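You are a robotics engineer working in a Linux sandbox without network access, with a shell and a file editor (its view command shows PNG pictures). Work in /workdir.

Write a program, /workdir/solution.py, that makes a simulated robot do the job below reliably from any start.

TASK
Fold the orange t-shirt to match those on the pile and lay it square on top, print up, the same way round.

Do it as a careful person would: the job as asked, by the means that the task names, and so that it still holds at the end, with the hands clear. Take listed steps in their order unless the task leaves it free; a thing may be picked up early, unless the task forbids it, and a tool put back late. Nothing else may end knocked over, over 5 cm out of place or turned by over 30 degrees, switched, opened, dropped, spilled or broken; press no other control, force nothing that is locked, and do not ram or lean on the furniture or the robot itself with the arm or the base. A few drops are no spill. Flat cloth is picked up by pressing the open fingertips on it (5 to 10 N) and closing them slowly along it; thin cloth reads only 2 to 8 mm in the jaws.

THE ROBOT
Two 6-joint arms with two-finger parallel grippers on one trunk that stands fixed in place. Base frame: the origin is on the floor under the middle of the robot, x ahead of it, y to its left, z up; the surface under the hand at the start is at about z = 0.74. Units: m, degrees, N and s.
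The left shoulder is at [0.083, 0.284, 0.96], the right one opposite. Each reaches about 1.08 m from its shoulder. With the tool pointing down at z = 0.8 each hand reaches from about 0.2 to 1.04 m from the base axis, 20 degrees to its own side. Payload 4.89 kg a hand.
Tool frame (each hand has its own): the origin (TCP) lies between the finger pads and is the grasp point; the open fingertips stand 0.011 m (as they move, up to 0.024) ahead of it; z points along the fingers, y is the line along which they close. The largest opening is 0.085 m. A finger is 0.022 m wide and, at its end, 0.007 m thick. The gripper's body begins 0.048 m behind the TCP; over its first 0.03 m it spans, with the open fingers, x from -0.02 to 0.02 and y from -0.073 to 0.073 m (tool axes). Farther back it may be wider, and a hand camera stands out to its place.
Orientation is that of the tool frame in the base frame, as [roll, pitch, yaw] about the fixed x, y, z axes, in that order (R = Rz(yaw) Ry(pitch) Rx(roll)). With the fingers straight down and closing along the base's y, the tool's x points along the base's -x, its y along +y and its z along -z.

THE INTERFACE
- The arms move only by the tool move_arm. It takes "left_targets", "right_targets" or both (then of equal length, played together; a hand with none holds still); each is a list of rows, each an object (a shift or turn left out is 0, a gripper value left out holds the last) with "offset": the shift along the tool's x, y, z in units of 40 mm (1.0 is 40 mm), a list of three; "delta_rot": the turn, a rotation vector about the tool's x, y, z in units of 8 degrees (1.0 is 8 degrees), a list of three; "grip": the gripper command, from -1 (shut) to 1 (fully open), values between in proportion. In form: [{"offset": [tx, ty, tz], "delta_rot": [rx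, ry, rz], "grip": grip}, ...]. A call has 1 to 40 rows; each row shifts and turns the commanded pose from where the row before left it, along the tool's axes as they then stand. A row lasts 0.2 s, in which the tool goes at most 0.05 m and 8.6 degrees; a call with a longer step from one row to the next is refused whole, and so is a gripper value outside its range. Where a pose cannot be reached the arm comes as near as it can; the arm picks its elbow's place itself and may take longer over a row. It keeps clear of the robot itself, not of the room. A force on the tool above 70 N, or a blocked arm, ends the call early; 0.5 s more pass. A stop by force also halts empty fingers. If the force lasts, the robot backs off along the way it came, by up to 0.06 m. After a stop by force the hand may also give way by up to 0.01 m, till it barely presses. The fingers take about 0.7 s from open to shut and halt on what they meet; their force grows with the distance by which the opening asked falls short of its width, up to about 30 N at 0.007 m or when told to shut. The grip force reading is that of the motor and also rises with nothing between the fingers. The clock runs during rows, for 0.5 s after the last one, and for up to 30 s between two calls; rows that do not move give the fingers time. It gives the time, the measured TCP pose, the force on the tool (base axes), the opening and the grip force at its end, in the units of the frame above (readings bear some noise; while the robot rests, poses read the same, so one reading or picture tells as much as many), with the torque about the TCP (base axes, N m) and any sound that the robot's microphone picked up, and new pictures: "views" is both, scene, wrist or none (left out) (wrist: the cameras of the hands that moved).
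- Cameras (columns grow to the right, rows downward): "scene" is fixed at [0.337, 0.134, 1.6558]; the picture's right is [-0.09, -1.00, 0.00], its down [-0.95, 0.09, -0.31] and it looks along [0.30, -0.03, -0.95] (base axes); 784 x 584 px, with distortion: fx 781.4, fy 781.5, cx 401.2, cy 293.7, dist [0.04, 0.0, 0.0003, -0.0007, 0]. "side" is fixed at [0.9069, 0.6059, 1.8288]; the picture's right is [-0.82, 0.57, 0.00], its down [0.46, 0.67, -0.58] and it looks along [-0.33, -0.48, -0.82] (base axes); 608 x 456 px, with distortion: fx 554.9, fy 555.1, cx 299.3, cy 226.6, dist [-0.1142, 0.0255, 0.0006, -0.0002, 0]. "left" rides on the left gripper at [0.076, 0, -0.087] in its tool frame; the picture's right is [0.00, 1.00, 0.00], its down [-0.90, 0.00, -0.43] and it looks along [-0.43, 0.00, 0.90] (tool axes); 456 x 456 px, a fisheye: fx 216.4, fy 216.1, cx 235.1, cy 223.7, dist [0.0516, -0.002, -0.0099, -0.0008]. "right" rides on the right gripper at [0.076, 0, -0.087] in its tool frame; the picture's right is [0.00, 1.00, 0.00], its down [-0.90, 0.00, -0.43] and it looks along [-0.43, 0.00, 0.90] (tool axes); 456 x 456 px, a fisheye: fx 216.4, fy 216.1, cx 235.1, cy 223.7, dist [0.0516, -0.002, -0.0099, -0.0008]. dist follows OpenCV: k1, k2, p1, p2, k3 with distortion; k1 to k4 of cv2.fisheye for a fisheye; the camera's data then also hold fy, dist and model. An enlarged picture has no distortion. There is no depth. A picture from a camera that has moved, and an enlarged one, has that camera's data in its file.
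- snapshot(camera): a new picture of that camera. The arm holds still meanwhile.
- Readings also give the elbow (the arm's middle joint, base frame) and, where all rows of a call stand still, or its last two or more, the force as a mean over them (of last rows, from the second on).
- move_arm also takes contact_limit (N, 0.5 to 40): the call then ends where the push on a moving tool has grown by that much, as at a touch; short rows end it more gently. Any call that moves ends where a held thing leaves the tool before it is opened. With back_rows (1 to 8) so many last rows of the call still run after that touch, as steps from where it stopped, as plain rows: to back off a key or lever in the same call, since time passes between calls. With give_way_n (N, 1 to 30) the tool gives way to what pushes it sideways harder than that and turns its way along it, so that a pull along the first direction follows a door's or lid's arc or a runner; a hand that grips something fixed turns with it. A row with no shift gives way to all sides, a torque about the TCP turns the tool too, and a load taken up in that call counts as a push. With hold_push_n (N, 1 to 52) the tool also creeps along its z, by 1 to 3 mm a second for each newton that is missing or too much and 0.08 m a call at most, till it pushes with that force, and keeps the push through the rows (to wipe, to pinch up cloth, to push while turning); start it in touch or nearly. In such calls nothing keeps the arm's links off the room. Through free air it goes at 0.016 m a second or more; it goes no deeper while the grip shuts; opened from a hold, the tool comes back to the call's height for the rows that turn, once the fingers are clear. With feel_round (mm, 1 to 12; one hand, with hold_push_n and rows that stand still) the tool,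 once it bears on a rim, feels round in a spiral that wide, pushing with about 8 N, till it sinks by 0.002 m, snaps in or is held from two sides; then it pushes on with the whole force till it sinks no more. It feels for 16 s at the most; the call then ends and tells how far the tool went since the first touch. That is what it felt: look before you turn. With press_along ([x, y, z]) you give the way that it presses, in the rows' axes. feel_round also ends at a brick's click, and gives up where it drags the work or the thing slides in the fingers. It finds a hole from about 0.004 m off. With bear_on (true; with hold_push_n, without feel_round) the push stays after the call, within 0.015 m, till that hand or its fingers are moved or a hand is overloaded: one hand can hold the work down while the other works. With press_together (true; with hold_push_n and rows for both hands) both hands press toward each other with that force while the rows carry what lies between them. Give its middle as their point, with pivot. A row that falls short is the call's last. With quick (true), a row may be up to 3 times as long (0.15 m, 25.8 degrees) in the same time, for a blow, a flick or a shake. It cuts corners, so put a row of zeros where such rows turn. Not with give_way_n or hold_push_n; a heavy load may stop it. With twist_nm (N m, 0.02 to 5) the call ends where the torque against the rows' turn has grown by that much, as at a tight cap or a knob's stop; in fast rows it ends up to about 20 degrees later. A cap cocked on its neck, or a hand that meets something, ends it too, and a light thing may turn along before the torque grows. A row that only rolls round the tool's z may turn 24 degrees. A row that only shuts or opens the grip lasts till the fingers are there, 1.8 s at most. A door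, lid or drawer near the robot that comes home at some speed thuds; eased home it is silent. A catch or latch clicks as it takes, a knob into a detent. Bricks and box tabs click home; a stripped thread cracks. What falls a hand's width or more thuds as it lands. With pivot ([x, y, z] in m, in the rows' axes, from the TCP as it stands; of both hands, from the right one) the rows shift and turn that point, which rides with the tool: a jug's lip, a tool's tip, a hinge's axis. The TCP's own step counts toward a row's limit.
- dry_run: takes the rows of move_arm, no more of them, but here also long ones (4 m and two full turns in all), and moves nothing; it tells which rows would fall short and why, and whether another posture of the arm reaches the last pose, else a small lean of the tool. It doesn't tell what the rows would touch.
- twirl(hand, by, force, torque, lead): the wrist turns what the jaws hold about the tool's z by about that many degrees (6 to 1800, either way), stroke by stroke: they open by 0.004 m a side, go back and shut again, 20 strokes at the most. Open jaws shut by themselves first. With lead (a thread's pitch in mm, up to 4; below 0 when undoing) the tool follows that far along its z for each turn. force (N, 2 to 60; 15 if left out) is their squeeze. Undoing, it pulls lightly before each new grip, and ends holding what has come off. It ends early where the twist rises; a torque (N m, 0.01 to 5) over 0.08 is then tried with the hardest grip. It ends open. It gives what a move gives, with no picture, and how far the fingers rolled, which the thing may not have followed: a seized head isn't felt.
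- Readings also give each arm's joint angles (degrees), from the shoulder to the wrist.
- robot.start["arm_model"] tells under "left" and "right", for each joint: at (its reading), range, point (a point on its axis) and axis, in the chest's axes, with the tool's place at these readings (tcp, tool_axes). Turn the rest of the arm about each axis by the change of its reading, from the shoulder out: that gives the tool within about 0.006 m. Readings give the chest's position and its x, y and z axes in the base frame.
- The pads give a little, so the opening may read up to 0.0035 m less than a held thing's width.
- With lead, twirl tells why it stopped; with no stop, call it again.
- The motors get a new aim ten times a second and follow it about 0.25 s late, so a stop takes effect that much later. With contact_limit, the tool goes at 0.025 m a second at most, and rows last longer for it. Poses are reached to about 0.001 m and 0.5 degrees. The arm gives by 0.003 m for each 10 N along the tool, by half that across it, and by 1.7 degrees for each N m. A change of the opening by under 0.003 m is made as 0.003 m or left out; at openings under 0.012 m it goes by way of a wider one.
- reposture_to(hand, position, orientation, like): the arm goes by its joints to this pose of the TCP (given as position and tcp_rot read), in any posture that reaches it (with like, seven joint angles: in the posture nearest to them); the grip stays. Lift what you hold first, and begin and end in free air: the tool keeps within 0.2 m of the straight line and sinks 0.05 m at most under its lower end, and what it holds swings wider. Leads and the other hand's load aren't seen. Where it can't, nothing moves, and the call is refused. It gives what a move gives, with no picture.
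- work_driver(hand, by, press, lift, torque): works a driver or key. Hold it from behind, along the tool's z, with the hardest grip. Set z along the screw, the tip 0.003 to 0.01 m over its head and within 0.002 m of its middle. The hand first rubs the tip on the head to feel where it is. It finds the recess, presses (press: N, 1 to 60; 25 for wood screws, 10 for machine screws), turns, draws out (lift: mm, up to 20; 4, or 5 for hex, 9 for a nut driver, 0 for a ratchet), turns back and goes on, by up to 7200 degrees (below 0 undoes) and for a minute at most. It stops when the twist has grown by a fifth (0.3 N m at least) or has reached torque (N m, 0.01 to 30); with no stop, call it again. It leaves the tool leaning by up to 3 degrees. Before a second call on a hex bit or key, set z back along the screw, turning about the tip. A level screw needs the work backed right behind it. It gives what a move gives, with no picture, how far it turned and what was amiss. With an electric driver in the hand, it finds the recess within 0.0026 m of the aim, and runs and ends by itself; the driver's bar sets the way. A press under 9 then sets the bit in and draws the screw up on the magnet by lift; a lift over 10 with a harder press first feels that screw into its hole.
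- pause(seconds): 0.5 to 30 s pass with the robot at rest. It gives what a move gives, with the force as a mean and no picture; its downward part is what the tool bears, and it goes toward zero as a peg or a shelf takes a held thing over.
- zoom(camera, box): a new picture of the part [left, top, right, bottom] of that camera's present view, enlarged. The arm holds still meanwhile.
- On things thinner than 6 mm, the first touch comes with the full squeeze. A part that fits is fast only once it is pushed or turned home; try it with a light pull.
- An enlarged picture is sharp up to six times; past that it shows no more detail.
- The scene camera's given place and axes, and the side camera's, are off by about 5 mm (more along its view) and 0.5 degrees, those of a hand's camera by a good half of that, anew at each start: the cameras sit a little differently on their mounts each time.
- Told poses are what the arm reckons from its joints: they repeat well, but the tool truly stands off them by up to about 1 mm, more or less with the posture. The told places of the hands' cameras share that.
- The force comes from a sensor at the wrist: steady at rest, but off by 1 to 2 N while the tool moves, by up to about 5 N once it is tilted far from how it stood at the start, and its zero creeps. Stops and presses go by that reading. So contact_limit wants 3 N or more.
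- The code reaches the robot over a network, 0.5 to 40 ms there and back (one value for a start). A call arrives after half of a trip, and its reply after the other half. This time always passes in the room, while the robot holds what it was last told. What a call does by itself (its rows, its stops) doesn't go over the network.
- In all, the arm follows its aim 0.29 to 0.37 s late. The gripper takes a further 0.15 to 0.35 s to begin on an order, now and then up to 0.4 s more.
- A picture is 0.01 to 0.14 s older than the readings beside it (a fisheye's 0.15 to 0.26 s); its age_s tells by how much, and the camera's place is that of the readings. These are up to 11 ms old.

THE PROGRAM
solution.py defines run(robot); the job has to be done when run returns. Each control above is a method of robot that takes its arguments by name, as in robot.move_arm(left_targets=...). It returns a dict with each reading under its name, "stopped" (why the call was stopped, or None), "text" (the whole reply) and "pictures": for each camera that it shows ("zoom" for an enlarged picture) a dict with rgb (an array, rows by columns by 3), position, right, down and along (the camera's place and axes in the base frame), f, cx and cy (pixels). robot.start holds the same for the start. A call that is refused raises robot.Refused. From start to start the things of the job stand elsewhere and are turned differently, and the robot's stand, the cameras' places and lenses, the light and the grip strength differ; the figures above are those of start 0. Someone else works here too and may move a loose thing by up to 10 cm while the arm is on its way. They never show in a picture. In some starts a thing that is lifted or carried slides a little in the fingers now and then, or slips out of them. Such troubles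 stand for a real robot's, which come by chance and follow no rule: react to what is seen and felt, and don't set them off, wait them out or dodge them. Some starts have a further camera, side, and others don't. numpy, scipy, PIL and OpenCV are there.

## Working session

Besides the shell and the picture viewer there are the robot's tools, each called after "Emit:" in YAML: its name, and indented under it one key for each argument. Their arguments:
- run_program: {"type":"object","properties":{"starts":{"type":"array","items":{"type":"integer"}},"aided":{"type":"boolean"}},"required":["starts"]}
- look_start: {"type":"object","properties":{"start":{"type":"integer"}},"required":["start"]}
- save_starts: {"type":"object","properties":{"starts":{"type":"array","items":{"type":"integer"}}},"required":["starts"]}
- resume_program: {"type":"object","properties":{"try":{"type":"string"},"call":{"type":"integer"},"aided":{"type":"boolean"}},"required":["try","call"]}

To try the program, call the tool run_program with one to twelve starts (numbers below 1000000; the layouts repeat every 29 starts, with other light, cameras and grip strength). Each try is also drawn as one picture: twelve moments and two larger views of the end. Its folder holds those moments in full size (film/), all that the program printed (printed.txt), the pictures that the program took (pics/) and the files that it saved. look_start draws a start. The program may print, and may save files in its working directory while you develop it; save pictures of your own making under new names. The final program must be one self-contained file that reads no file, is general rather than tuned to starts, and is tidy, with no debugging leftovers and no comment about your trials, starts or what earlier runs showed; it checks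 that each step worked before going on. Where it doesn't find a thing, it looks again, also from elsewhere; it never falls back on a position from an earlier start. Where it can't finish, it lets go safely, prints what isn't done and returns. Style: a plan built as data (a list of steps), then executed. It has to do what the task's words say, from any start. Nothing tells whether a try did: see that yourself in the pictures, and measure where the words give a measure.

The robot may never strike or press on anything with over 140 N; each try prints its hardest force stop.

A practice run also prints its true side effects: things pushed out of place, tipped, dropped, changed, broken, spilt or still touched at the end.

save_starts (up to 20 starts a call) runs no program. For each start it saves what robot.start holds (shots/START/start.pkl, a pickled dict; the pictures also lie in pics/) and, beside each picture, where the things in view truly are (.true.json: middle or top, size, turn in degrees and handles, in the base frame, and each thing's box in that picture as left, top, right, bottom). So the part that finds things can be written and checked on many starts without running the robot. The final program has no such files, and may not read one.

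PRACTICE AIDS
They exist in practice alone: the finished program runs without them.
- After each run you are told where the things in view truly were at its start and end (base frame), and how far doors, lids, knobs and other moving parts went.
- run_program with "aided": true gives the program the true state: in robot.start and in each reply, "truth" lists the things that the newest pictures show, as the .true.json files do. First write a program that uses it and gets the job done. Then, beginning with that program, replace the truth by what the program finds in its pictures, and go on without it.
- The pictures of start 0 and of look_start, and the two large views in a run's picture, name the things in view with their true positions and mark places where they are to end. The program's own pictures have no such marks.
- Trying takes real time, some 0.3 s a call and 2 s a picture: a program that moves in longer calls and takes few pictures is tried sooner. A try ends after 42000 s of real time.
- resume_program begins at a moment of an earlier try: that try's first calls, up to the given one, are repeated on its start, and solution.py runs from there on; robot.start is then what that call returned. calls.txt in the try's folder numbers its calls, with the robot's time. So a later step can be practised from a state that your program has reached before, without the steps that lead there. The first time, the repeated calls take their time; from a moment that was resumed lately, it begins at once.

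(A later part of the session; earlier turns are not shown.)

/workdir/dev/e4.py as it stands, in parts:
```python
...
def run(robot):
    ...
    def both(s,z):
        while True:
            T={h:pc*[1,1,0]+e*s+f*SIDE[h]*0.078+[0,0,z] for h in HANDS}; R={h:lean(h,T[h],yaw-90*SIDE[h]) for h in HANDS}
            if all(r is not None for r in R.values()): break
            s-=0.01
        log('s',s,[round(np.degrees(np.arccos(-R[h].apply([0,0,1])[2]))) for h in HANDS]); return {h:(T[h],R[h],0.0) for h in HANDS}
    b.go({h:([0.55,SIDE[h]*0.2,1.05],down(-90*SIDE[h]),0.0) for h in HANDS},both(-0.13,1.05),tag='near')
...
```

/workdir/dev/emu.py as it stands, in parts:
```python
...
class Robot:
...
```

```bash
cd /workdir; cat dev/cloth.py
```

```text
"""Rough XPBD two-layer t-shirt. Coordinates are relative to ORG."""
import numpy as np, cv2
from scipy.spatial import Delaunay, cKDTree
from jit import jit, inline, CONST
ORG=np.array([0.6,0.0,0.74])
NECK=(0.053,0.0); SH=(0.147,0.045); ST=(0.267,0.122); SU=(0.208,0.213); AP=(0.169,0.190); HEM=(0.168,0.468)
def make_mesh(sp=0.013):
    def seg(a,b):
        n=max(1,round(np.hypot(a[0]-b[0],a[1]-b[1])/sp)); return [np.array(a)+(np.array(b)-np.array(a))*i/n for i in range(n)]
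    m=lambda p:(-p[0],p[1]); panels=[]
    for face,depth in ((0,0.055),(1,0.010)):
        pts=[]; tag=[]
        def add(a,b,name,seam):
            for i,p in enumerate(seg(a,b)): pts.append(p); tag.append((name,i) if seam or i==0 else None)
        for a,b,nm,sm in [(NECK,SH,'a',1),(SH,ST,'b',1),(ST,SU,'c',0),(SU,AP,'d',1),(AP,HEM,'e',1),(HEM,m(HEM),'f',0),(m(HEM),m(AP),'g',1),(m(AP),m(SU),'h',1),(m(SU),m(ST),'i',0),(m(ST),m(SH),'j',1),(m(SH),m(NECK),'k',1)]: add(a,b,nm,sm)
        n=13 if face==0 else 8
        for i in range(n):
            t=np.pi*i/n
            pts.append(np.array([-NECK[0]*np.cos(t),depth*np.sin(t)]) if face==0 else np.array([-NECK[0]*(1-2*i/n),depth*np.sin(t)])); tag.append(('n',0) if i==0 else None)
        poly=np.array(pts,'f4'); nb=len(pts); rng=np.random.default_rng(face)
        for r,v in enumerate(np.arange(0.003*face,0.47,sp*0.866)):
            for u in np.arange(-22,23)*sp+(r%2)*sp/2+face*sp/4:
                if cv2.pointPolygonTest(poly*1000,(float(u*1000),float(v*1000)),True)>sp*550: pts.append(np.array([u,v])+rng.normal(0,sp*.08,2)); tag.append(None)
        P=np.array(pts)
        for it in range(4):
            T=Delaunay(P).simplices
            cr=(P[T[:,1]]-P[T[:,0]]); c2=P[T[:,2]]-P[T[:,0]]; ar=np.abs(cr[:,0]*c2[:,1]-cr[:,1]*c2[:,0])
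            T=T[[cv2.pointPolygonTest(poly*1000,tuple(map(float,c*1000)),False)>0 and a>1e-6 for c,a in zip(P[T].mean(1),ar)]]
            if it<2:
                S=np.zeros_like(P); n=np.zeros(len(P)); np.add.at(S,T.ravel(),np.repeat(P[T].mean(1),3,0)); np.add.at(n,T.ravel(),1); P[nb:]=0.6*P[nb:]+0.4*(S/np.maximum(n,1)[:,None])[nb:]
        panels.append((P,T if face==0 else T[:,::-1],tag))
    uv=[]; face=[]; ids={}; tris=[]; tf=[]
    for f,(P,T,tag) in enumerate(panels):
        ix=[]
        for p,t in zip(P,tag):
            if t in ids: ix.append(ids[t]); face[ids[t]]=0
            else:
                if t: ids[t]=len(uv)
                ix.append(len(uv)); uv.append(p); face.append(1-2*f)
        tris.append(np.array(ix)[T]); tf+=[f]*len(T)
    return np.array(uv),np.array(face),np.vstack(tris).astype('i4'),np.array(tf)
def colour_order(idx,N):
    used=[set() for _ in range(N)]; col=[]
    for r in idx:
        c=0; u=set().union(*[used[i] for i in r])
        while c in u: c+=1
        col.append(c)
        for i in r: used[i].add(c)
    return np.argsort(col,kind='stable')
# P: 0 dt,1 h,2 mu self,3 mu table,4 alpha stretch,5 alpha squeeze,6 drag,7 damp, 8 margin, 9 horizon, 10 mu finger, 11 edge damping
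@inline
def closest_pt(p,a,b,c):
    ab=b-a; ac=c-a; ap=p-a
    d1=dot(ab,ap); d2=dot(ac,ap); aa=dot(ab,ab); bb=dot(ab,ac); cc=dot(ac,ac)
    q=1.0/(aa*cc-bb*bb+1e-16); s=(cc*d1-bb*d2)*q; t=(aa*d2-bb*d1)*q
    if s<0.0:
        s=0.0; t=min(max(d2/cc,0.0),1.0)
    elif t<0.0:
        t=0.0; s=min(max(d1/aa,0.0),1.0)
    elif s+t>1.0:
        t=min(max((d2-d1-bb+aa)/(aa+cc-2.0*bb),0.0),1.0); s=1.0-t
    return s,t,ap-ab*s-ac*t
@inline
def closest_ee(a,b,c,d):
    u=b-a; v=d-c; r=a-c
    aa=dot(u,u); bb=dot(u,v); ee=dot(v,v); cc=dot(u,r); ff=dot(v,r)
    s=min(max((bb*ff-cc*ee)/(aa*ee-bb*bb+1e-13),0.0),1.0)
    t=min(max((bb*s+ff)/ee,0.0),1.0)
    s=min(max((bb*t-cc)/aa,0.0),1.0)
    return s,t,r+u*s-v*t
@inline
def cell(p):
    g=floor(p*vec(50.0,50.0,50.0,0.0))
    return toint(X(g)),toint(Y(g)),toint(Z(g))
@jit
def build(x,idx,n,k,cen,start,items,keys,scen):
    for i in range(32770): sti(start,i,0)
    for i in range(n):
        p=ld(x,ldi(idx,i*k))+ld(x,ldi(idx,i*k+1))
        if k==3: p=(p+ld(x,ldi(idx,i*k+2)))*0.333333
        else: p=p*0.5
        st(cen,i,p); a,b,c=cell(p)
        h=((a&31)<<10)+((b&31)<<5)+((c+4)&31); sti(keys,i,h); sti(start,h+2,ldi(start,h+2)+1)
    for i in range(32769): sti(start,i+1,ldi(start,i+1)+ldi(start,i))
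    for i in range(n):
        h=ldi(keys,i)+1; j=ldi(start,h); sti(items,j,i); st(scen,j,ld(cen,i)); sti(start,h,j+1)
    return 0
@jit
def broad_pt(x,N,T,ruv,tuv,start,items,scen,P,out,cap):
    R=ldf(P,1)+ldf(P,8); Q=R+0.0095; Q2=Q*Q; R2=R*R; n=0
    for i in range(N):
        p=ld(x,i); u=ld(ruv,i); a0,b0,c0=cell(p-Q); a1,b1,c1=cell(p+Q)
        for a in range(a0,a1+1):
            for b in range(b0,b1+1):
                for c in range(c0,c1+1):
                    h=((a&31)<<10)+((b&31)<<5)+((c+4)&31)
                    for j in range(ldi(start,h),ldi(start,h+1)):
                        d=ld(scen,j)-p
                        if dot(d,d)>Q2: continue
                        t=ldi(items,j); d=ld(tuv,t)-u
                        if dot(d,d)<0.0003: continue
                        t=t*3; i1=ldi(T,t); i2=ldi(T,t+1); i3=ldi(T,t+2)
                        s1,s2,d=closest_pt(p,ld(x,i1),ld(x,i2),ld(x,i3))
                        if dot(d,d)<R2 and n<cap and i!=i1 and i!=i2 and i!=i3:
                            sti(out,n,i); sti(out,n+1,i1); sti(out,n+2,i2); sti(out,n+3,i3); n+=4
    return n
@jit
def broad_ee(x,N,E,euv,start,items,scen,P,out,cap):
    R=ldf(P,1)+ldf(P,8); Q=sqrt(R*R+0.00019); Q2=Q*Q; R2=R*R; n=0
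    for k in range(N):
        p=ld(scen,k); i=ldi(items,k); u=ld(euv,i); a0,b0,c0=cell(p-Q); a1,b1,c1=cell(p+Q)
        i0=ldi(E,i+i); i1=ldi(E,i+i+1); pa=ld(x,i0); pb=ld(x,i1)
        for a in range(a0,a1+1):
            for b in range(b0,b1+1):
                for c in range(c0,c1+1):
                    h=((a&31)<<10)+((b&31)<<5)+((c+4)&31); lo=ldi(start,h)
                    if lo<=k: lo=k+1
                    for j in range(lo,ldi(start,h+1)):
                        d=ld(scen,j)-p
                        if dot(d,d)>Q2: continue
                        t=ldi(items,j); d=ld(euv,t)-u
                        if dot(d,d)<0.0004: continue
                        i2=ldi(E,t+t); i3=ldi(E,t+t+1)
                        s1,s2,d=closest_ee(pa,pb,ld(x,i2),ld(x,i3))
                        if dot(d,d)<R2 and n<cap and i0!=i2 and i0!=i3 and i1!=i2 and i1!=i3:
                            sti(out,n,i0); sti(out,n+1,i1); sti(out,n+2,i2); sti(out,n+3,i3); n+=4
    return n
@inline
def emit(v,w,K,n,src,j,i0,i1,i2,i3,k,d,h,hor):
    l2=dot(d,d); q=rsqrt(l2+1e-14); nn=d*q
    rv=ld(v,i0)*X(k)+ld(v,i1)*Y(k)+ld(v,i2)*Z(k)+ld(v,i3)*W(k)
    if l2*q<h+0.0005+hor*(0.4*sqrt(dot(rv,rv))+max(-dot(rv,nn),0.0)) and n<900000:
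        kw=k*(ldf(w,i0)*vec(1.0,0.0,0.0,0.0)+ldf(w,i1)*vec(0.0,1.0,0.0,0.0)+ldf(w,i2)*vec(0.0,0.0,1.0,0.0)+ldf(w,i3)*vec(0.0,0.0,0.0,1.0))
        st(K,n,ld(src,j>>2)); st(K,n+1,k); st(K,n+2,kw/(dot(kw,k)+0.05)); st(K,n+3,nn); n+=4
    return n
@jit
def narrow(x,v,w,P,K,A,B,na,nb):
    h=ldf(P,1); hor=ldf(P,9); n=0
    for j in range(0,na,4):
        i0=ldi(A,j); i1=ldi(A,j+1); i2=ldi(A,j+2); i3=ldi(A,j+3)
        s,t,d=closest_pt(ld(x,i0),ld(x,i1),ld(x,i2),ld(x,i3))
        k=vec(1.0,-1.0,0.0,0.0)+s*vec(0.0,1.0,-1.0,0.0)+t*vec(0.0,1.0,0.0,-1.0)
        n=emit(v,w,K,n,A,j,i0,i1,i2,i3,k,d,h,hor)
    for j in range(0,nb,4):
        i0=ldi(B,j); i1=ldi(B,j+1); i2=ldi(B,j+2); i3=ldi(B,j+3)
        s,t,d=closest_ee(ld(x,i0),ld(x,i1),ld(x,i2),ld(x,i3))
        if min(min(s,t),1.0-max(s,t))<0.01: continue
        k=vec(1.0,0.0,-1.0,0.0)+s*vec(-1.0,1.0,0.0,0.0)+t*vec(0.0,0.0,1.0,-1.0)
        n=emit(v,w,K,n,B,j,i0,i1,i2,i3,k,d,h,hor)
    return n
@jit
def normals(x,N,T,nt,nr):
    for i in range(N): st(nr,i,0.0)
    for j in range(0,nt*3,3):
        a=ldi(T,j); b=ldi(T,j+1); c=ldi(T,j+2); p=ld(x,a); n=cross(ld(x,b)-p,ld(x,c)-p)
        st(nr,a,ld(nr,a)+n); st(nr,b,ld(nr,b)+n); st(nr,c,ld(nr,c)+n)
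    for i in range(N):
        n=ld(nr,i); st(nr,i,n*rsqrt(dot(n,n)+1e-16))
    return 0
@jit
def predict(x,xp,v,nr,N,P):
    dt=ldf(P,0); g=vec(0.0,0.0,-9.81,0.0)*dt; cd=ldf(P,6)*dt; dm=1.0-ldf(P,7)*dt
    for i in range(N):
        p=ld(x,i); st(xp,i,p); n=ld(nr,i); u=ld(v,i); s=dot(u,n)
        u=(u-n*(s*min(cd*(abs(s)+0.2),0.5)))*dm+g
        st(x,i,p+u*dt)
    return 0
@jit
def edges(x,xp,w,E,L,ne,P):
    al=ldf(P,4); ac=ldf(P,5); ga=ldf(P,11)
    for j in range(ne):
        a=ldi(E,j+j); b=ldi(E,j+j+1); p=ld(x,a); q=ld(x,b); d=q-p; l=sqrt(dot(d,d)+1e-14); wa=ldf(w,a); wb=ldf(w,b)
        c=l-ldf(L,j); d=d*(c*rcp(l*(wa+wb+sel(c>0.0,al,ac))))
        st(x,a,p+d*wa); st(x,b,q-d*wb)
    return 0
@jit
def bends(x,xp,w,B,K,nb,P):
    ga=ldf(P,11)
    for j in range(nb):
        k=ld(K,j); m=j*4; a=ldi(B,m); b=ldi(B,m+1); c=ldi(B,m+2); d=ldi(B,m+3)
        pa=ld(x,a); pb=ld(x,b); pc=ld(x,c); pd=ld(x,d); ka=X(k); kb=Y(k); kc=Z(k); kd=W(k)
        o=ld(xp,a); e=(pb-pa)*kb+(pc-pa)*kc+(pd-pa)*kd
        e=e+(e-(ld(xp,b)-o)*kb-(ld(xp,c)-o)*kc-(ld(xp,d)-o)*kd)*ga
        st(x,a,pa-e*(ka*ldf(w,a))); st(x,b,pb-e*(kb*ldf(w,b))); st(x,c,pc-e*(kc*ldf(w,c))); st(x,d,pd-e*(kd*ldf(w,d)))
    return 0
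@jit
def contacts(x,xp,K,P,n):
    h=ldf(P,1); mu=ldf(P,2)
    for j in range(0,n,4):
        m=j*4; a=ldi(K,m); b=ldi(K,m+1); c=ldi(K,m+2); d=ldi(K,m+3); k=ld(K,j+1); nn=ld(K,j+3)
        pa=ld(x,a); pb=ld(x,b); pc=ld(x,c); pd=ld(x,d); kb=Y(k); kc=Z(k); kd=W(k)
        r=(pb-pa)*kb+(pc-pa)*kc+(pd-pa)*kd; lam=h-dot(r,nn)
        if lam>0.0:
            lam=min(lam,0.0003); o=ld(xp,a)
            t=r-(ld(xp,b)-o)*kb-(ld(xp,c)-o)*kc-(ld(xp,d)-o)*kd; t=t-nn*dot(t,nn)
            e=nn*lam-t*min(1.0,mu*lam*rsqrt(dot(t,t)+1e-20)); k=ld(K,j+2)
            st(x,a,pa+e*X(k)); st(x,b,pb+e*Y(k)); st(x,c,pc+e*Z(k)); st(x,d,pd+e*W(k))
    return 0
@jit
def boxes(x,xp,w,N,BX,P,nb):
    # per box 8 rows: centre, 3 axes, half size, shift per substep, (mu, radius^2), spare
    for j in range(0,nb*8,8):
        sh=ld(BX,j+5); c=ld(BX,j)+sh; st(BX,j,c); ax=ld(BX,j+1); ay=ld(BX,j+2); az=ld(BX,j+3); hs=ld(BX,j+4); mu=X(ld(BX,j+6)); r2=Y(ld(BX,j+6))
        for i in range(N):
            p=ld(x,i); d=p-c
            if dot(d,d)>r2: continue
            u=dot(d,az); l=Z(hs)-abs(u)
            if l<0.0: continue
            n=az*sel(u>0.0,1.0,-1.0); u=dot(d,ax); m=X(hs)-abs(u)
            if m<0.0: continue
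            if m<l:
                l=m; n=ax*sel(u>0.0,1.0,-1.0)
            u=dot(d,ay); m=Y(hs)-abs(u)
            if m<0.0 or ldf(w,i)<0.1: continue
            if m<l:
                l=m; n=ay*sel(u>0.0,1.0,-1.0)
            l=min(l,0.0005); t=p-ld(xp,i)-sh; t=t-n*dot(t,n)
            st(x,i,p+n*l-t*min(1.0,mu*l*rsqrt(dot(t,t)+1e-20)))
    return 0
@jit
def pins(x,I,G,F,n,mode):
    for j in range(n):
        i=ldi(I,j); g=ld(G,j+j)
        if mode==0:
            g=g+ld(G,j+j+1); st(G,j+j,g)
        else: st(F,j,ld(F,j)+ld(x,i)-g)
        st(x,i,g)
    return 0
@jit
def finish(x,xp,v,N,P):
    q=1.0/ldf(P,0)
    for i in range(N):
        u=(ld(x,i)-ld(xp,i))*q; st(v,i,u*min(1.0,4.0*rsqrt(dot(u,u)+1e-12)))
    return 0
@jit
def spread(x,x0,N,out):
    s=0.0; m=0.0
    for i in range(N): s=s+ld(x,i)-ld(x0,i)
    s=s/tofloat(N)
    for i in range(N):
        d=ld(x,i)-ld(x0,i)-s; m=max(m,dot(d,d))
    st(out,0,sqrt(m)); return 0
def f4(a):
    o=np.zeros((len(a),4),'f4'); o[:,:a.shape[1]]=a; return o
class Cloth:
    def __init__(s,B=1e-5,mu=0.35,mut=0.4,h=0.002,dt=0.0005,drag=4.0,damp=0.3,squeeze=10.0,seam=0.3):
        s.uv,s.face,s.T,s.tf=uv,face,T,tf=make_mesh(); N=s.N=len(uv); s.dt=dt; s.mut=mut
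        ed={}
        for t,f in zip(T,tf):
            for k in range(3): ed.setdefault(tuple(sorted((t[k],t[(k+1)%3]))),[]).append((t[(k+2)%3],f))
        E=np.array(list(ed),'i4'); s.E=E=np.ascontiguousarray(E[colour_order(E,N)]); s.L=np.linalg.norm(uv[E[:,0]]-uv[E[:,1]],axis=1).astype('f4')
        s.m=0.056/N; Bi=[]; Bk=[]
        cr=lambda a,b:abs(a[0]*b[1]-a[1]*b[0]); cot=lambda a,b:a@b/cr(a,b)
        for (a,b),o in ed.items():
            if len(o)!=2: continue
            c,d=o[0][0],o[1][0]; e0=uv[b]-uv[a]; e1=uv[c]-uv[a]; e2=uv[d]-uv[a]; e3=uv[c]-uv[b]; e4=uv[d]-uv[b]
            c1,c2,c3,c4=cot(e0,e1),cot(e0,e2),cot(-e0,e3),cot(-e0,e4); A=(cr(e0,e1)+cr(e0,e2))/2
            k=np.array([c3+c4,c1+c2,-c1-c3,-c2-c4])*np.sqrt(B*(1 if o[0][1]==o[1][1] else seam)/A*dt*dt/s.m)
            Bi.append((a,b,c,d)); Bk.append(k/np.sqrt(1+5*k@k))
        o=colour_order(Bi,N); s.Bi=np.array(Bi,'i4')[o].copy(); s.Bk=np.array(Bk,'f4')[o].copy()
        s.P=np.array([dt,h,mu,mut,0.02,s.m/dt/dt/squeeze,drag,damp,0.005,0.004,0.8,4.0],'f4')
        s.x=f4(np.c_[uv[:,1]-0.23,uv[:,0],0.003+face*0.00125]); s.xp=s.x.copy(); s.v=s.x*0; s.nr=s.x*0; s.w=np.ones(N,'f4'); s.x0=s.x+9*np.random.rand(N,4).astype('f4')
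        r=np.c_[uv,face*0.02]; s.ruv=f4(r); s.tuv=f4(r[T].mean(1)); s.euv=f4(r[E].mean(1))
        Z=lambda n,t='i4':np.zeros(n,t); M=len(E)
        s.start=Z(32800); s.items=Z(M); s.keys=Z(M); s.cen=Z((M,4),'f4'); s.scen=Z((M,4),'f4'); s.A=Z(1000000); s.Bc=Z(3000000); s.K=Z((900100,4),'f4'); s.o=Z(4,'f4')
        s.BX=Z((16,8,4),'f4'); s.I=Z(N); s.G=Z((N,2,4),'f4'); s.F=Z((N,4),'f4'); s.np=0; s.nb=0
        x,xp,v,w,P=s.x,s.xp,s.v,s.w,s.P
        s.k=[predict.bind(x,xp,v,s.nr,N,P),edges.bind(x,xp,w,s.E,s.L,M,P),bends.bind(x,xp,w,s.Bi,s.Bk,len(s.Bi),P),contacts.bind(x,xp,s.K,P),boxes.bind(x,xp,w,N,s.BX,P),finish.bind(x,xp,v,N,P),pins.bind(x,s.I,s.G,s.F),narrow.bind(x,v,w,P,s.K,s.A,s.Bc),spread.bind(x,s.x0,N,s.o)]
        near=lambda p:int(np.argmin(np.hypot(*(uv-p).T)+(face>0)*1e-4))
        s.corners=[near((-HEM[0],HEM[1])),near(HEM),near((ST[0],ST[1])),near((-ST[0],ST[1]))]; s.neck=near((0,0.01)); s.stat=[0,0,0]
    def pts(s): return s.x[:,:3]+ORG
    def set_box(s,j,c,R,half,mu,c1=None,n=1):
        b=s.BX[j]; b[0,:3]=c-ORG; b[1:4,:3]=R.T; b[4,:3]=half; b[5,:3]=0 if c1 is None else (c1-c)/n; b[6,:2]=mu,np.dot(half,half)
    def set_pins(s,idx,target,n):
        s.np=k=len(idx); s.w[:]=1
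        if k:
            s.I[:k]=idx; s.w[idx]=0.01; s.G[:k,0]=s.x[idx]; s.G[:k,1,:3]=(target-ORG-s.x[idx,:3])/n; s.F[:k]=0
    def advance(s,n):
        pr,ed,be,co,bo,fi,pi,na,sp=s.k; left=n; normals(s.x,s.N,s.T,len(s.T),s.nr)
        while left>0:
            vm=float(np.sqrt(np.einsum('ij,ij->i',s.v-s.v.mean(0),s.v-s.v.mean(0)).max())); k=min(left,int(np.clip(0.0025/(vm+1e-6)/s.dt,4,20))); s.P[9]=k*s.dt*1.3
            sp()
            if s.o[0]+vm*k*s.dt*0.5>0.004:
                build(s.x,s.T,len(s.T),3,s.cen,s.start,s.items,s.keys,s.scen); s.na=broad_pt(s.x,s.N,s.T,s.ruv,s.tuv,s.start,s.items,s.scen,s.P,s.A,len(s.A)-8)
                build(s.x,s.E,len(s.E),2,s.cen,s.start,s.items,s.keys,s.scen); s.ne=broad_ee(s.x,len(s.E),s.E,s.euv,s.start,s.items,s.scen,s.P,s.Bc,len(s.Bc)-8)
                s.x0[:]=s.x; s.stat[0]+=1
            nc=na(s.na,s.ne); s.stat[1]+=1; s.stat[2]=nc//4
            for _ in range(k):
                pr()
                if s.np: pi(s.np,0)
                be(); ed(); co(nc); bo(s.nb)
                if s.np: pi(s.np,1)
                fi()
            left-=k
        return s.F[:s.np,:3]*(s.m*100/s.dt**2/n)
```

```bash
cd /workdir; sed -i 's/np.arccos(-R\[h\].apply(\[0,0,1\])\[2\])/np.arccos(min(1,-R[h].apply([0,0,1])[2]))/' dev/e4.py; cat dev/lib1.py dev/e4.py > solution.py; python3 -c "import ast;ast.parse(open('solution.py').read())"; rm -f log.txt
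```

```text
(no output)
```

Emit:
run_program:
  starts: [0,1,2,3,4,5,6,7,8,9,10,11]
  aided: true

```text
start 0: the program crashed; ended at 2 s after 1 calls; force stops 0; side effects: none; picture: runs/006_start0/film.png
truly, at the start (base frame, m): orange t-shirt middle [0.629, 0.073, 0.766], its own corners (two of the hem, then the upper outer ends) [[0.57, 0.067, 0.746], [0.609, 0.104, 0.742], [0.629, 0.038, 0.741], [0.67, 0.213, 0.747]], the middle of its top edge [0.679, 0.098, 0.742], 21% lying open; folded orange t-shirt middle [0.668, -0.303, 0.792], turned -117.0 degrees; folded orange t-shirt middle [0.674, -0.298, 0.771], turned -116.0 degrees; folded orange t-shirt middle [0.667, -0.3, 0.75], turned -118.0 degrees
truly, at the end (base frame, m): orange t-shirt middle [0.629, 0.073, 0.766], its own corners (two of the hem, then the upper outer ends) [[0.57, 0.067, 0.746], [0.609, 0.104, 0.742], [0.629, 0.038, 0.741], [0.67, 0.213, 0.747]], the middle of its top edge [0.679, 0.098, 0.742], 21% lying open
Traceback (most recent call last):
  File "solution.py", line 84, in run
    P=max([t for t in b.last['truth'] if t['name'].startswith('folded')],key=lambda t:t['centre'][2]); pc=np.array(P['centre']); c=np.array(b.tee()['centre'])
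ValueError: max() iterable argument is empty

start 1: the program crashed; ended at 2 s after 1 calls; force stops 0; side effects: none; picture: runs/006_start1/film.png
truly, at the start (base frame, m): orange t-shirt middle [0.744, 0.036, 0.766], its own corners (two of the hem, then the upper outer ends) [[0.796, 0.067, 0.746], [0.776, 0.017, 0.742], [0.73, 0.068, 0.741], [0.766, -0.108, 0.747]], the middle of its top edge [0.71, -0.007, 0.742], 20% lying open; folded orange t-shirt middle [0.693, 0.375, 0.792], turned 119.0 degrees; folded orange t-shirt middle [0.692, 0.369, 0.771], turned 120.0 degrees; folded orange t-shirt middle [0.693, 0.377, 0.75], turned 118.0 degrees
truly, at the end (base frame, m): orange t-shirt middle [0.744, 0.036, 0.766], its own corners (two of the hem, then the upper outer ends) [[0.796, 0.067, 0.746], [0.776, 0.017, 0.742], [0.73, 0.068, 0.741], [0.766, -0.108, 0.747]], the middle of its top edge [0.71, -0.007, 0.742], 20% lying open
Traceback (most recent call last):
  File "solution.py", line 84, in run
    P=max([t for t in b.last['truth'] if t['name'].startswith('folded')],key=lambda t:t['centre'][2]); pc=np.array(P['centre']); c=np.array(b.tee()['centre'])
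ValueError: max() iterable argument is empty

start 2: the program crashed; ended at 2 s after 1 calls; force stops 0; side effects: none; picture: runs/006_start2/film.png
truly, at the start (base frame, m): orange t-shirt middle [0.691, -0.075, 0.766], its own corners (two of the hem, then the upper outer ends) [[0.631, -0.078, 0.746], [0.672, -0.043, 0.742], [0.688, -0.11, 0.741], [0.739, 0.063, 0.747]], the middle of its top edge [0.742, -0.053, 0.742], 20% lying open; folded orange t-shirt middle [0.795, -0.507, 0.792], turned -95.0 degrees; folded orange t-shirt middle [0.799, -0.505, 0.771], turned -94.0 degrees; folded orange t-shirt middle [0.793, -0.513, 0.75], turned -97.0 degrees
truly, at the end (base frame, m): orange t-shirt middle [0.691, -0.075, 0.766], its own corners (two of the hem, then the upper outer ends) [[0.631, -0.078, 0.746], [0.672, -0.043, 0.742], [0.688, -0.11, 0.741], [0.739, 0.063, 0.747]], the middle of its top edge [0.742, -0.053, 0.742], 20% lying open
Traceback (most recent call last):
  File "solution.py", line 84, in run
    P=max([t for t in b.last['truth'] if t['name'].startswith('folded')],key=lambda t:t['centre'][2]); pc=np.array(P['centre']); c=np.array(b.tee()['centre'])
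ValueError: max() iterable argument is empty

start 3: the program crashed; ended at 2 s after 1 calls; force stops 0; side effects: none; picture: runs/006_start3/film.png
truly, at the start (base frame, m): orange t-shirt middle [0.732, 0.102, 0.766], its own corners (two of the hem, then the upper outer ends) [[0.684, 0.068, 0.746], [0.699, 0.119, 0.742], [0.749, 0.072, 0.741], [0.699, 0.244, 0.747]], the middle of its top edge [0.763, 0.148, 0.742], 20% lying open; folded orange t-shirt middle [0.652, -0.329, 0.792], turned -102.0 degrees; folded orange t-shirt middle [0.656, -0.333, 0.771], turned -100.0 degrees; folded orange t-shirt middle [0.65, -0.337, 0.75], turned -103.0 degrees
truly, at the end (base frame, m): orange t-shirt middle [0.732, 0.102, 0.766], its own corners (two of the hem, then the upper outer ends) [[0.684, 0.068, 0.746], [0.699, 0.119, 0.742], [0.749, 0.072, 0.741], [0.699, 0.244, 0.747]], the middle of its top edge [0.763, 0.148, 0.742], 20% lying open
Traceback (most recent call last):
  File "solution.py", line 84, in run
    P=max([t for t in b.last['truth'] if t['name'].startswith('folded')],key=lambda t:t['centre'][2]); pc=np.array(P['centre']); c=np.array(b.tee()['centre'])
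ValueError: max() iterable argument is empty

start 4: the program crashed; ended at 2 s after 1 calls; force stops 0; side effects: none; picture: runs/006_start4/film.png
truly, at the start (base frame, m): orange t-shirt middle [0.617, 0.024, 0.766], its own corners (two of the hem, then the upper outer ends) [[0.562, 0.0, 0.746], [0.588, 0.047, 0.742], [0.627, -0.009, 0.741], [0.614, 0.17, 0.747]], the middle of its top edge [0.657, 0.063, 0.742], 20% lying open; folded orange t-shirt middle [0.536, -0.309, 0.792], turned -78.0 degrees; folded orange t-shirt middle [0.542, -0.297, 0.771], turned -77.0 degrees; folded orange t-shirt middle [0.538, -0.305, 0.75], turned -79.0 degrees
truly, at the end (base frame, m): orange t-shirt middle [0.617, 0.024, 0.766], its own corners (two of the hem, then the upper outer ends) [[0.562, 0.0, 0.746], [0.588, 0.047, 0.742], [0.627, -0.009, 0.741], [0.614, 0.17, 0.747]], the middle of its top edge [0.657, 0.063, 0.742], 20% lying open
Traceback (most recent call last):
  File "solution.py", line 84, in run
    P=max([t for t in b.last['truth'] if t['name'].startswith('folded')],key=lambda t:t['centre'][2]); pc=np.array(P['centre']); c=np.array(b.tee()['centre'])
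ValueError: max() iterable argument is empty

start 5: the program crashed; ended at 2 s after 1 calls; force stops 0; side effects: none; picture: runs/006_start5/film.png
truly, at the start (base frame, m): orange t-shirt middle [0.58, -0.025, 0.766], its own corners (two of the hem, then the upper outer ends) [[0.529, -0.057, 0.746], [0.548, -0.006, 0.742], [0.595, -0.057, 0.741], [0.555, 0.119, 0.747]], the middle of its top edge [0.613, 0.019, 0.742], 20% lying open; folded orange t-shirt middle [0.619, -0.285, 0.792], turned -74.0 degrees; folded orange t-shirt middle [0.624, -0.274, 0.771], turned -73.0 degrees; folded orange t-shirt middle [0.62, -0.28, 0.75], turned -75.0 degrees
truly, at the end (base frame, m): orange t-shirt middle [0.58, -0.025, 0.766], its own corners (two of the hem, then the upper outer ends) [[0.529, -0.057, 0.746], [0.548, -0.006, 0.742], [0.595, -0.057, 0.741], [0.555, 0.119, 0.747]], the middle of its top edge [0.613, 0.019, 0.742], 20% lying open
Traceback (most recent call last):
  File "solution.py", line 84, in run
    P=max([t for t in b.last['truth'] if t['name'].startswith('folded')],key=lambda t:t['centre'][2]); pc=np.array(P['centre']); c=np.array(b.tee()['centre'])
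ValueError: max() iterable argument is empty

start 6: the program crashed; ended at 2 s after 1 calls; force stops 0; side effects: none; picture: runs/006_start6/film.png
truly, at the start (base frame, m): orange t-shirt middle [0.735, -0.163, 0.766], its own corners (two of the hem, then the upper outer ends) [[0.789, -0.138, 0.746], [0.765, -0.186, 0.742], [0.724, -0.13, 0.741], [0.743, -0.309, 0.747]], the middle of its top edge [0.696, -0.203, 0.742], 21% lying open; folded orange t-shirt middle [0.69, 0.235, 0.792], turned 64.0 degrees; folded orange t-shirt middle [0.685, 0.23, 0.771], turned 65.0 degrees; folded orange t-shirt middle [0.692, 0.232, 0.75], turned 62.0 degrees
truly, at the end (base frame, m): orange t-shirt middle [0.735, -0.163, 0.766], its own corners (two of the hem, then the upper outer ends) [[0.789, -0.138, 0.746], [0.765, -0.186, 0.742], [0.724, -0.13, 0.741], [0.743, -0.309, 0.747]], the middle of its top edge [0.696, -0.203, 0.742], 21% lying open
Traceback (most recent call last):
  File "solution.py", line 84, in run
    P=max([t for t in b.last['truth'] if t['name'].startswith('folded')],key=lambda t:t['centre'][2]); pc=np.array(P['centre']); c=np.array(b.tee()['centre'])
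ValueError: max() iterable argument is empty

start 7: the program crashed; ended at 2 s after 1 calls; force stops 0; side effects: none; picture: runs/006_start7/film.png
truly, at the start (base frame, m): orange t-shirt middle [0.776, 0.001, 0.766], its own corners (two of the hem, then the upper outer ends) [[0.731, -0.039, 0.746], [0.741, 0.014, 0.742], [0.796, -0.028, 0.741], [0.728, 0.139, 0.747]], the middle of its top edge [0.802, 0.05, 0.742], 20% lying open; folded orange t-shirt middle [0.778, -0.434, 0.792], turned -117.0 degrees; folded orange t-shirt middle [0.784, -0.429, 0.771], turned -115.0 degrees; folded orange t-shirt middle [0.776, -0.431, 0.75], turned -118.0 degrees
truly, at the end (base frame, m): orange t-shirt middle [0.776, 0.001, 0.766], its own corners (two of the hem, then the upper outer ends) [[0.731, -0.039, 0.746], [0.741, 0.014, 0.742], [0.796, -0.028, 0.741], [0.728, 0.139, 0.747]], the middle of its top edge [0.802, 0.05, 0.742], 20% lying open
Traceback (most recent call last):
  File "solution.py", line 84, in run
    P=max([t for t in b.last['truth'] if t['name'].startswith('folded')],key=lambda t:t['centre'][2]); pc=np.array(P['centre']); c=np.array(b.tee()['centre'])
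ValueError: max() iterable argument is empty

start 8: the program crashed; ended at 2 s after 1 calls; force stops 0; side effects: none; picture: runs/006_start8/film.png
truly, at the start (base frame, m): orange t-shirt middle [0.7, -0.035, 0.766], its own corners (two of the hem, then the upper outer ends) [[0.643, -0.049, 0.746], [0.676, -0.007, 0.742], [0.705, -0.069, 0.741], [0.72, 0.11, 0.747]], the middle of its top edge [0.746, -0.002, 0.742], 21% lying open; folded orange t-shirt middle [0.741, -0.305, 0.792], turned -111.0 degrees; folded orange t-shirt middle [0.747, -0.304, 0.771], turned -109.0 degrees; folded orange t-shirt middle [0.74, -0.306, 0.75], turned -112.0 degrees
truly, at the end (base frame, m): orange t-shirt middle [0.7, -0.035, 0.766], its own corners (two of the hem, then the upper outer ends) [[0.643, -0.049, 0.746], [0.676, -0.007, 0.742], [0.705, -0.069, 0.741], [0.72, 0.11, 0.747]], the middle of its top edge [0.746, -0.002, 0.742], 21% lying open
Traceback (most recent call last):
  File "solution.py", line 84, in run
    P=max([t for t in b.last['truth'] if t['name'].startswith('folded')],key=lambda t:t['centre'][2]); pc=np.array(P['centre']); c=np.array(b.tee()['centre'])
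ValueError: max() iterable argument is empty

start 9: the program crashed; ended at 2 s after 1 calls; force stops 0; side effects: none; picture: runs/006_start9/film.png
truly, at the start (base frame, m): orange t-shirt middle [0.636, 0.003, 0.766], its own corners (two of the hem, then the upper outer ends) [[0.58, -0.018, 0.746], [0.609, 0.028, 0.742], [0.645, -0.031, 0.741], [0.64, 0.149, 0.747]], the middle of its top edge [0.678, 0.04, 0.742], 20% lying open; folded orange t-shirt middle [0.687, -0.28, 0.792], turned -65.0 degrees; folded orange t-shirt middle [0.69, -0.274, 0.771], turned -64.0 degrees; folded orange t-shirt middle [0.688, -0.282, 0.75], turned -67.0 degrees
truly, at the end (base frame, m): orange t-shirt middle [0.636, 0.003, 0.766], its own corners (two of the hem, then the upper outer ends) [[0.58, -0.018, 0.746], [0.609, 0.028, 0.742], [0.645, -0.031, 0.741], [0.64, 0.149, 0.747]], the middle of its top edge [0.678, 0.04, 0.742], 20% lying open
Traceback (most recent call last):
  File "solution.py", line 84, in run
    P=max([t for t in b.last['truth'] if t['name'].startswith('folded')],key=lambda t:t['centre'][2]); pc=np.array(P['centre']); c=np.array(b.tee()['centre'])
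ValueError: max() iterable argument is empty

start 10: the program crashed; ended at 2 s after 1 calls; force stops 0; side effects: none; picture: runs/006_start10/film.png
truly, at the start (base frame, m): orange t-shirt middle [0.749, 0.018, 0.766], its own corners (two of the hem, then the upper outer ends) [[0.69, 0.017, 0.746], [0.732, 0.05, 0.742], [0.746, -0.017, 0.741], [0.802, 0.154, 0.747]], the middle of its top edge [0.801, 0.039, 0.742], 20% lying open; folded orange t-shirt middle [0.78, -0.391, 0.792], turned -81.0 degrees; folded orange t-shirt middle [0.786, -0.38, 0.771], turned -80.0 degrees; folded orange t-shirt middle [0.782, -0.387, 0.75], turned -83.0 degrees
truly, at the end (base frame, m): orange t-shirt middle [0.749, 0.018, 0.766], its own corners (two of the hem, then the upper outer ends) [[0.69, 0.017, 0.746], [0.732, 0.05, 0.742], [0.746, -0.017, 0.741], [0.802, 0.154, 0.747]], the middle of its top edge [0.801, 0.039, 0.742], 20% lying open
Traceback (most recent call last):
  File "solution.py", line 84, in run
    P=max([t for t in b.last['truth'] if t['name'].startswith('folded')],key=lambda t:t['centre'][2]); pc=np.array(P['centre']); c=np.array(b.tee()['centre'])
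ValueError: max() iterable argument is empty

start 11: the program crashed; ended at 2 s after 1 calls; force stops 0; side effects: none; picture: runs/006_start11/film.png
truly, at the start (base frame, m): orange t-shirt middle [0.756, 0.066, 0.766], its own corners (two of the hem, then the upper outer ends) [[0.696, 0.067, 0.746], [0.739, 0.099, 0.742], [0.752, 0.031, 0.741], [0.814, 0.2, 0.747]], the middle of its top edge [0.808, 0.085, 0.742], 20% lying open; folded orange t-shirt middle [0.758, -0.233, 0.792], turned -89.0 degrees; folded orange t-shirt middle [0.766, -0.226, 0.771], turned -88.0 degrees; folded orange t-shirt middle [0.757, -0.234, 0.75], turned -91.0 degrees
truly, at the end (base frame, m): orange t-shirt middle [0.756, 0.066, 0.766], its own corners (two of the hem, then the upper outer ends) [[0.696, 0.067, 0.746], [0.739, 0.099, 0.742], [0.752, 0.031, 0.741], [0.814, 0.2, 0.747]], the middle of its top edge [0.808, 0.085, 0.742], 20% lying open
Traceback (most recent call last):
  File "solution.py", line 84, in run
    P=max([t for t in b.last['truth'] if t['name'].startswith('folded')],key=lambda t:t['centre'][2]); pc=np.array(P['centre']); c=np.array(b.tee()['centre'])
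ValueError: max() iterable argument is empty
```

```bash
cd /workdir; sed -i "s/for t in b.last\['truth'\] if/for t in tr if/; s/c=np.array(b.tee()\['centre'\])$/c=np.array([t for t in tr if t['name']=='orange t-shirt'][0]['centre'])/" dev/e4.py; cat dev/lib1.py dev/e4.py > solution.py; rm -rf runs/006_*; cat > /tmp/t.py <<'E'
import sys; sys.path.insert(0,'/workdir/dev')
import os; os.makedirs('/tmp/e',exist_ok=True); os.chdir('/tmp/e')
import emu,runpy
emu.Robot.dry_run=lambda s,**k:{}
for n in (2,22):
    r=emu.Robot(n,aided=True,heap=8); runpy.run_path('/workdir/solution.py')['run'](r); print(n,r.t)
E
python3 /tmp/t.py
```

```text
  !! call 9 t=24.5 right part 7 touches pile
  !! call 10 t=26.0 right part 7 touches pile
2 27.080000000001434
  !! call 9 t=22.1 left part 7 touches pile
  !! call 10 t=23.6 left part 7 touches pile
22 24.68000000000106
```

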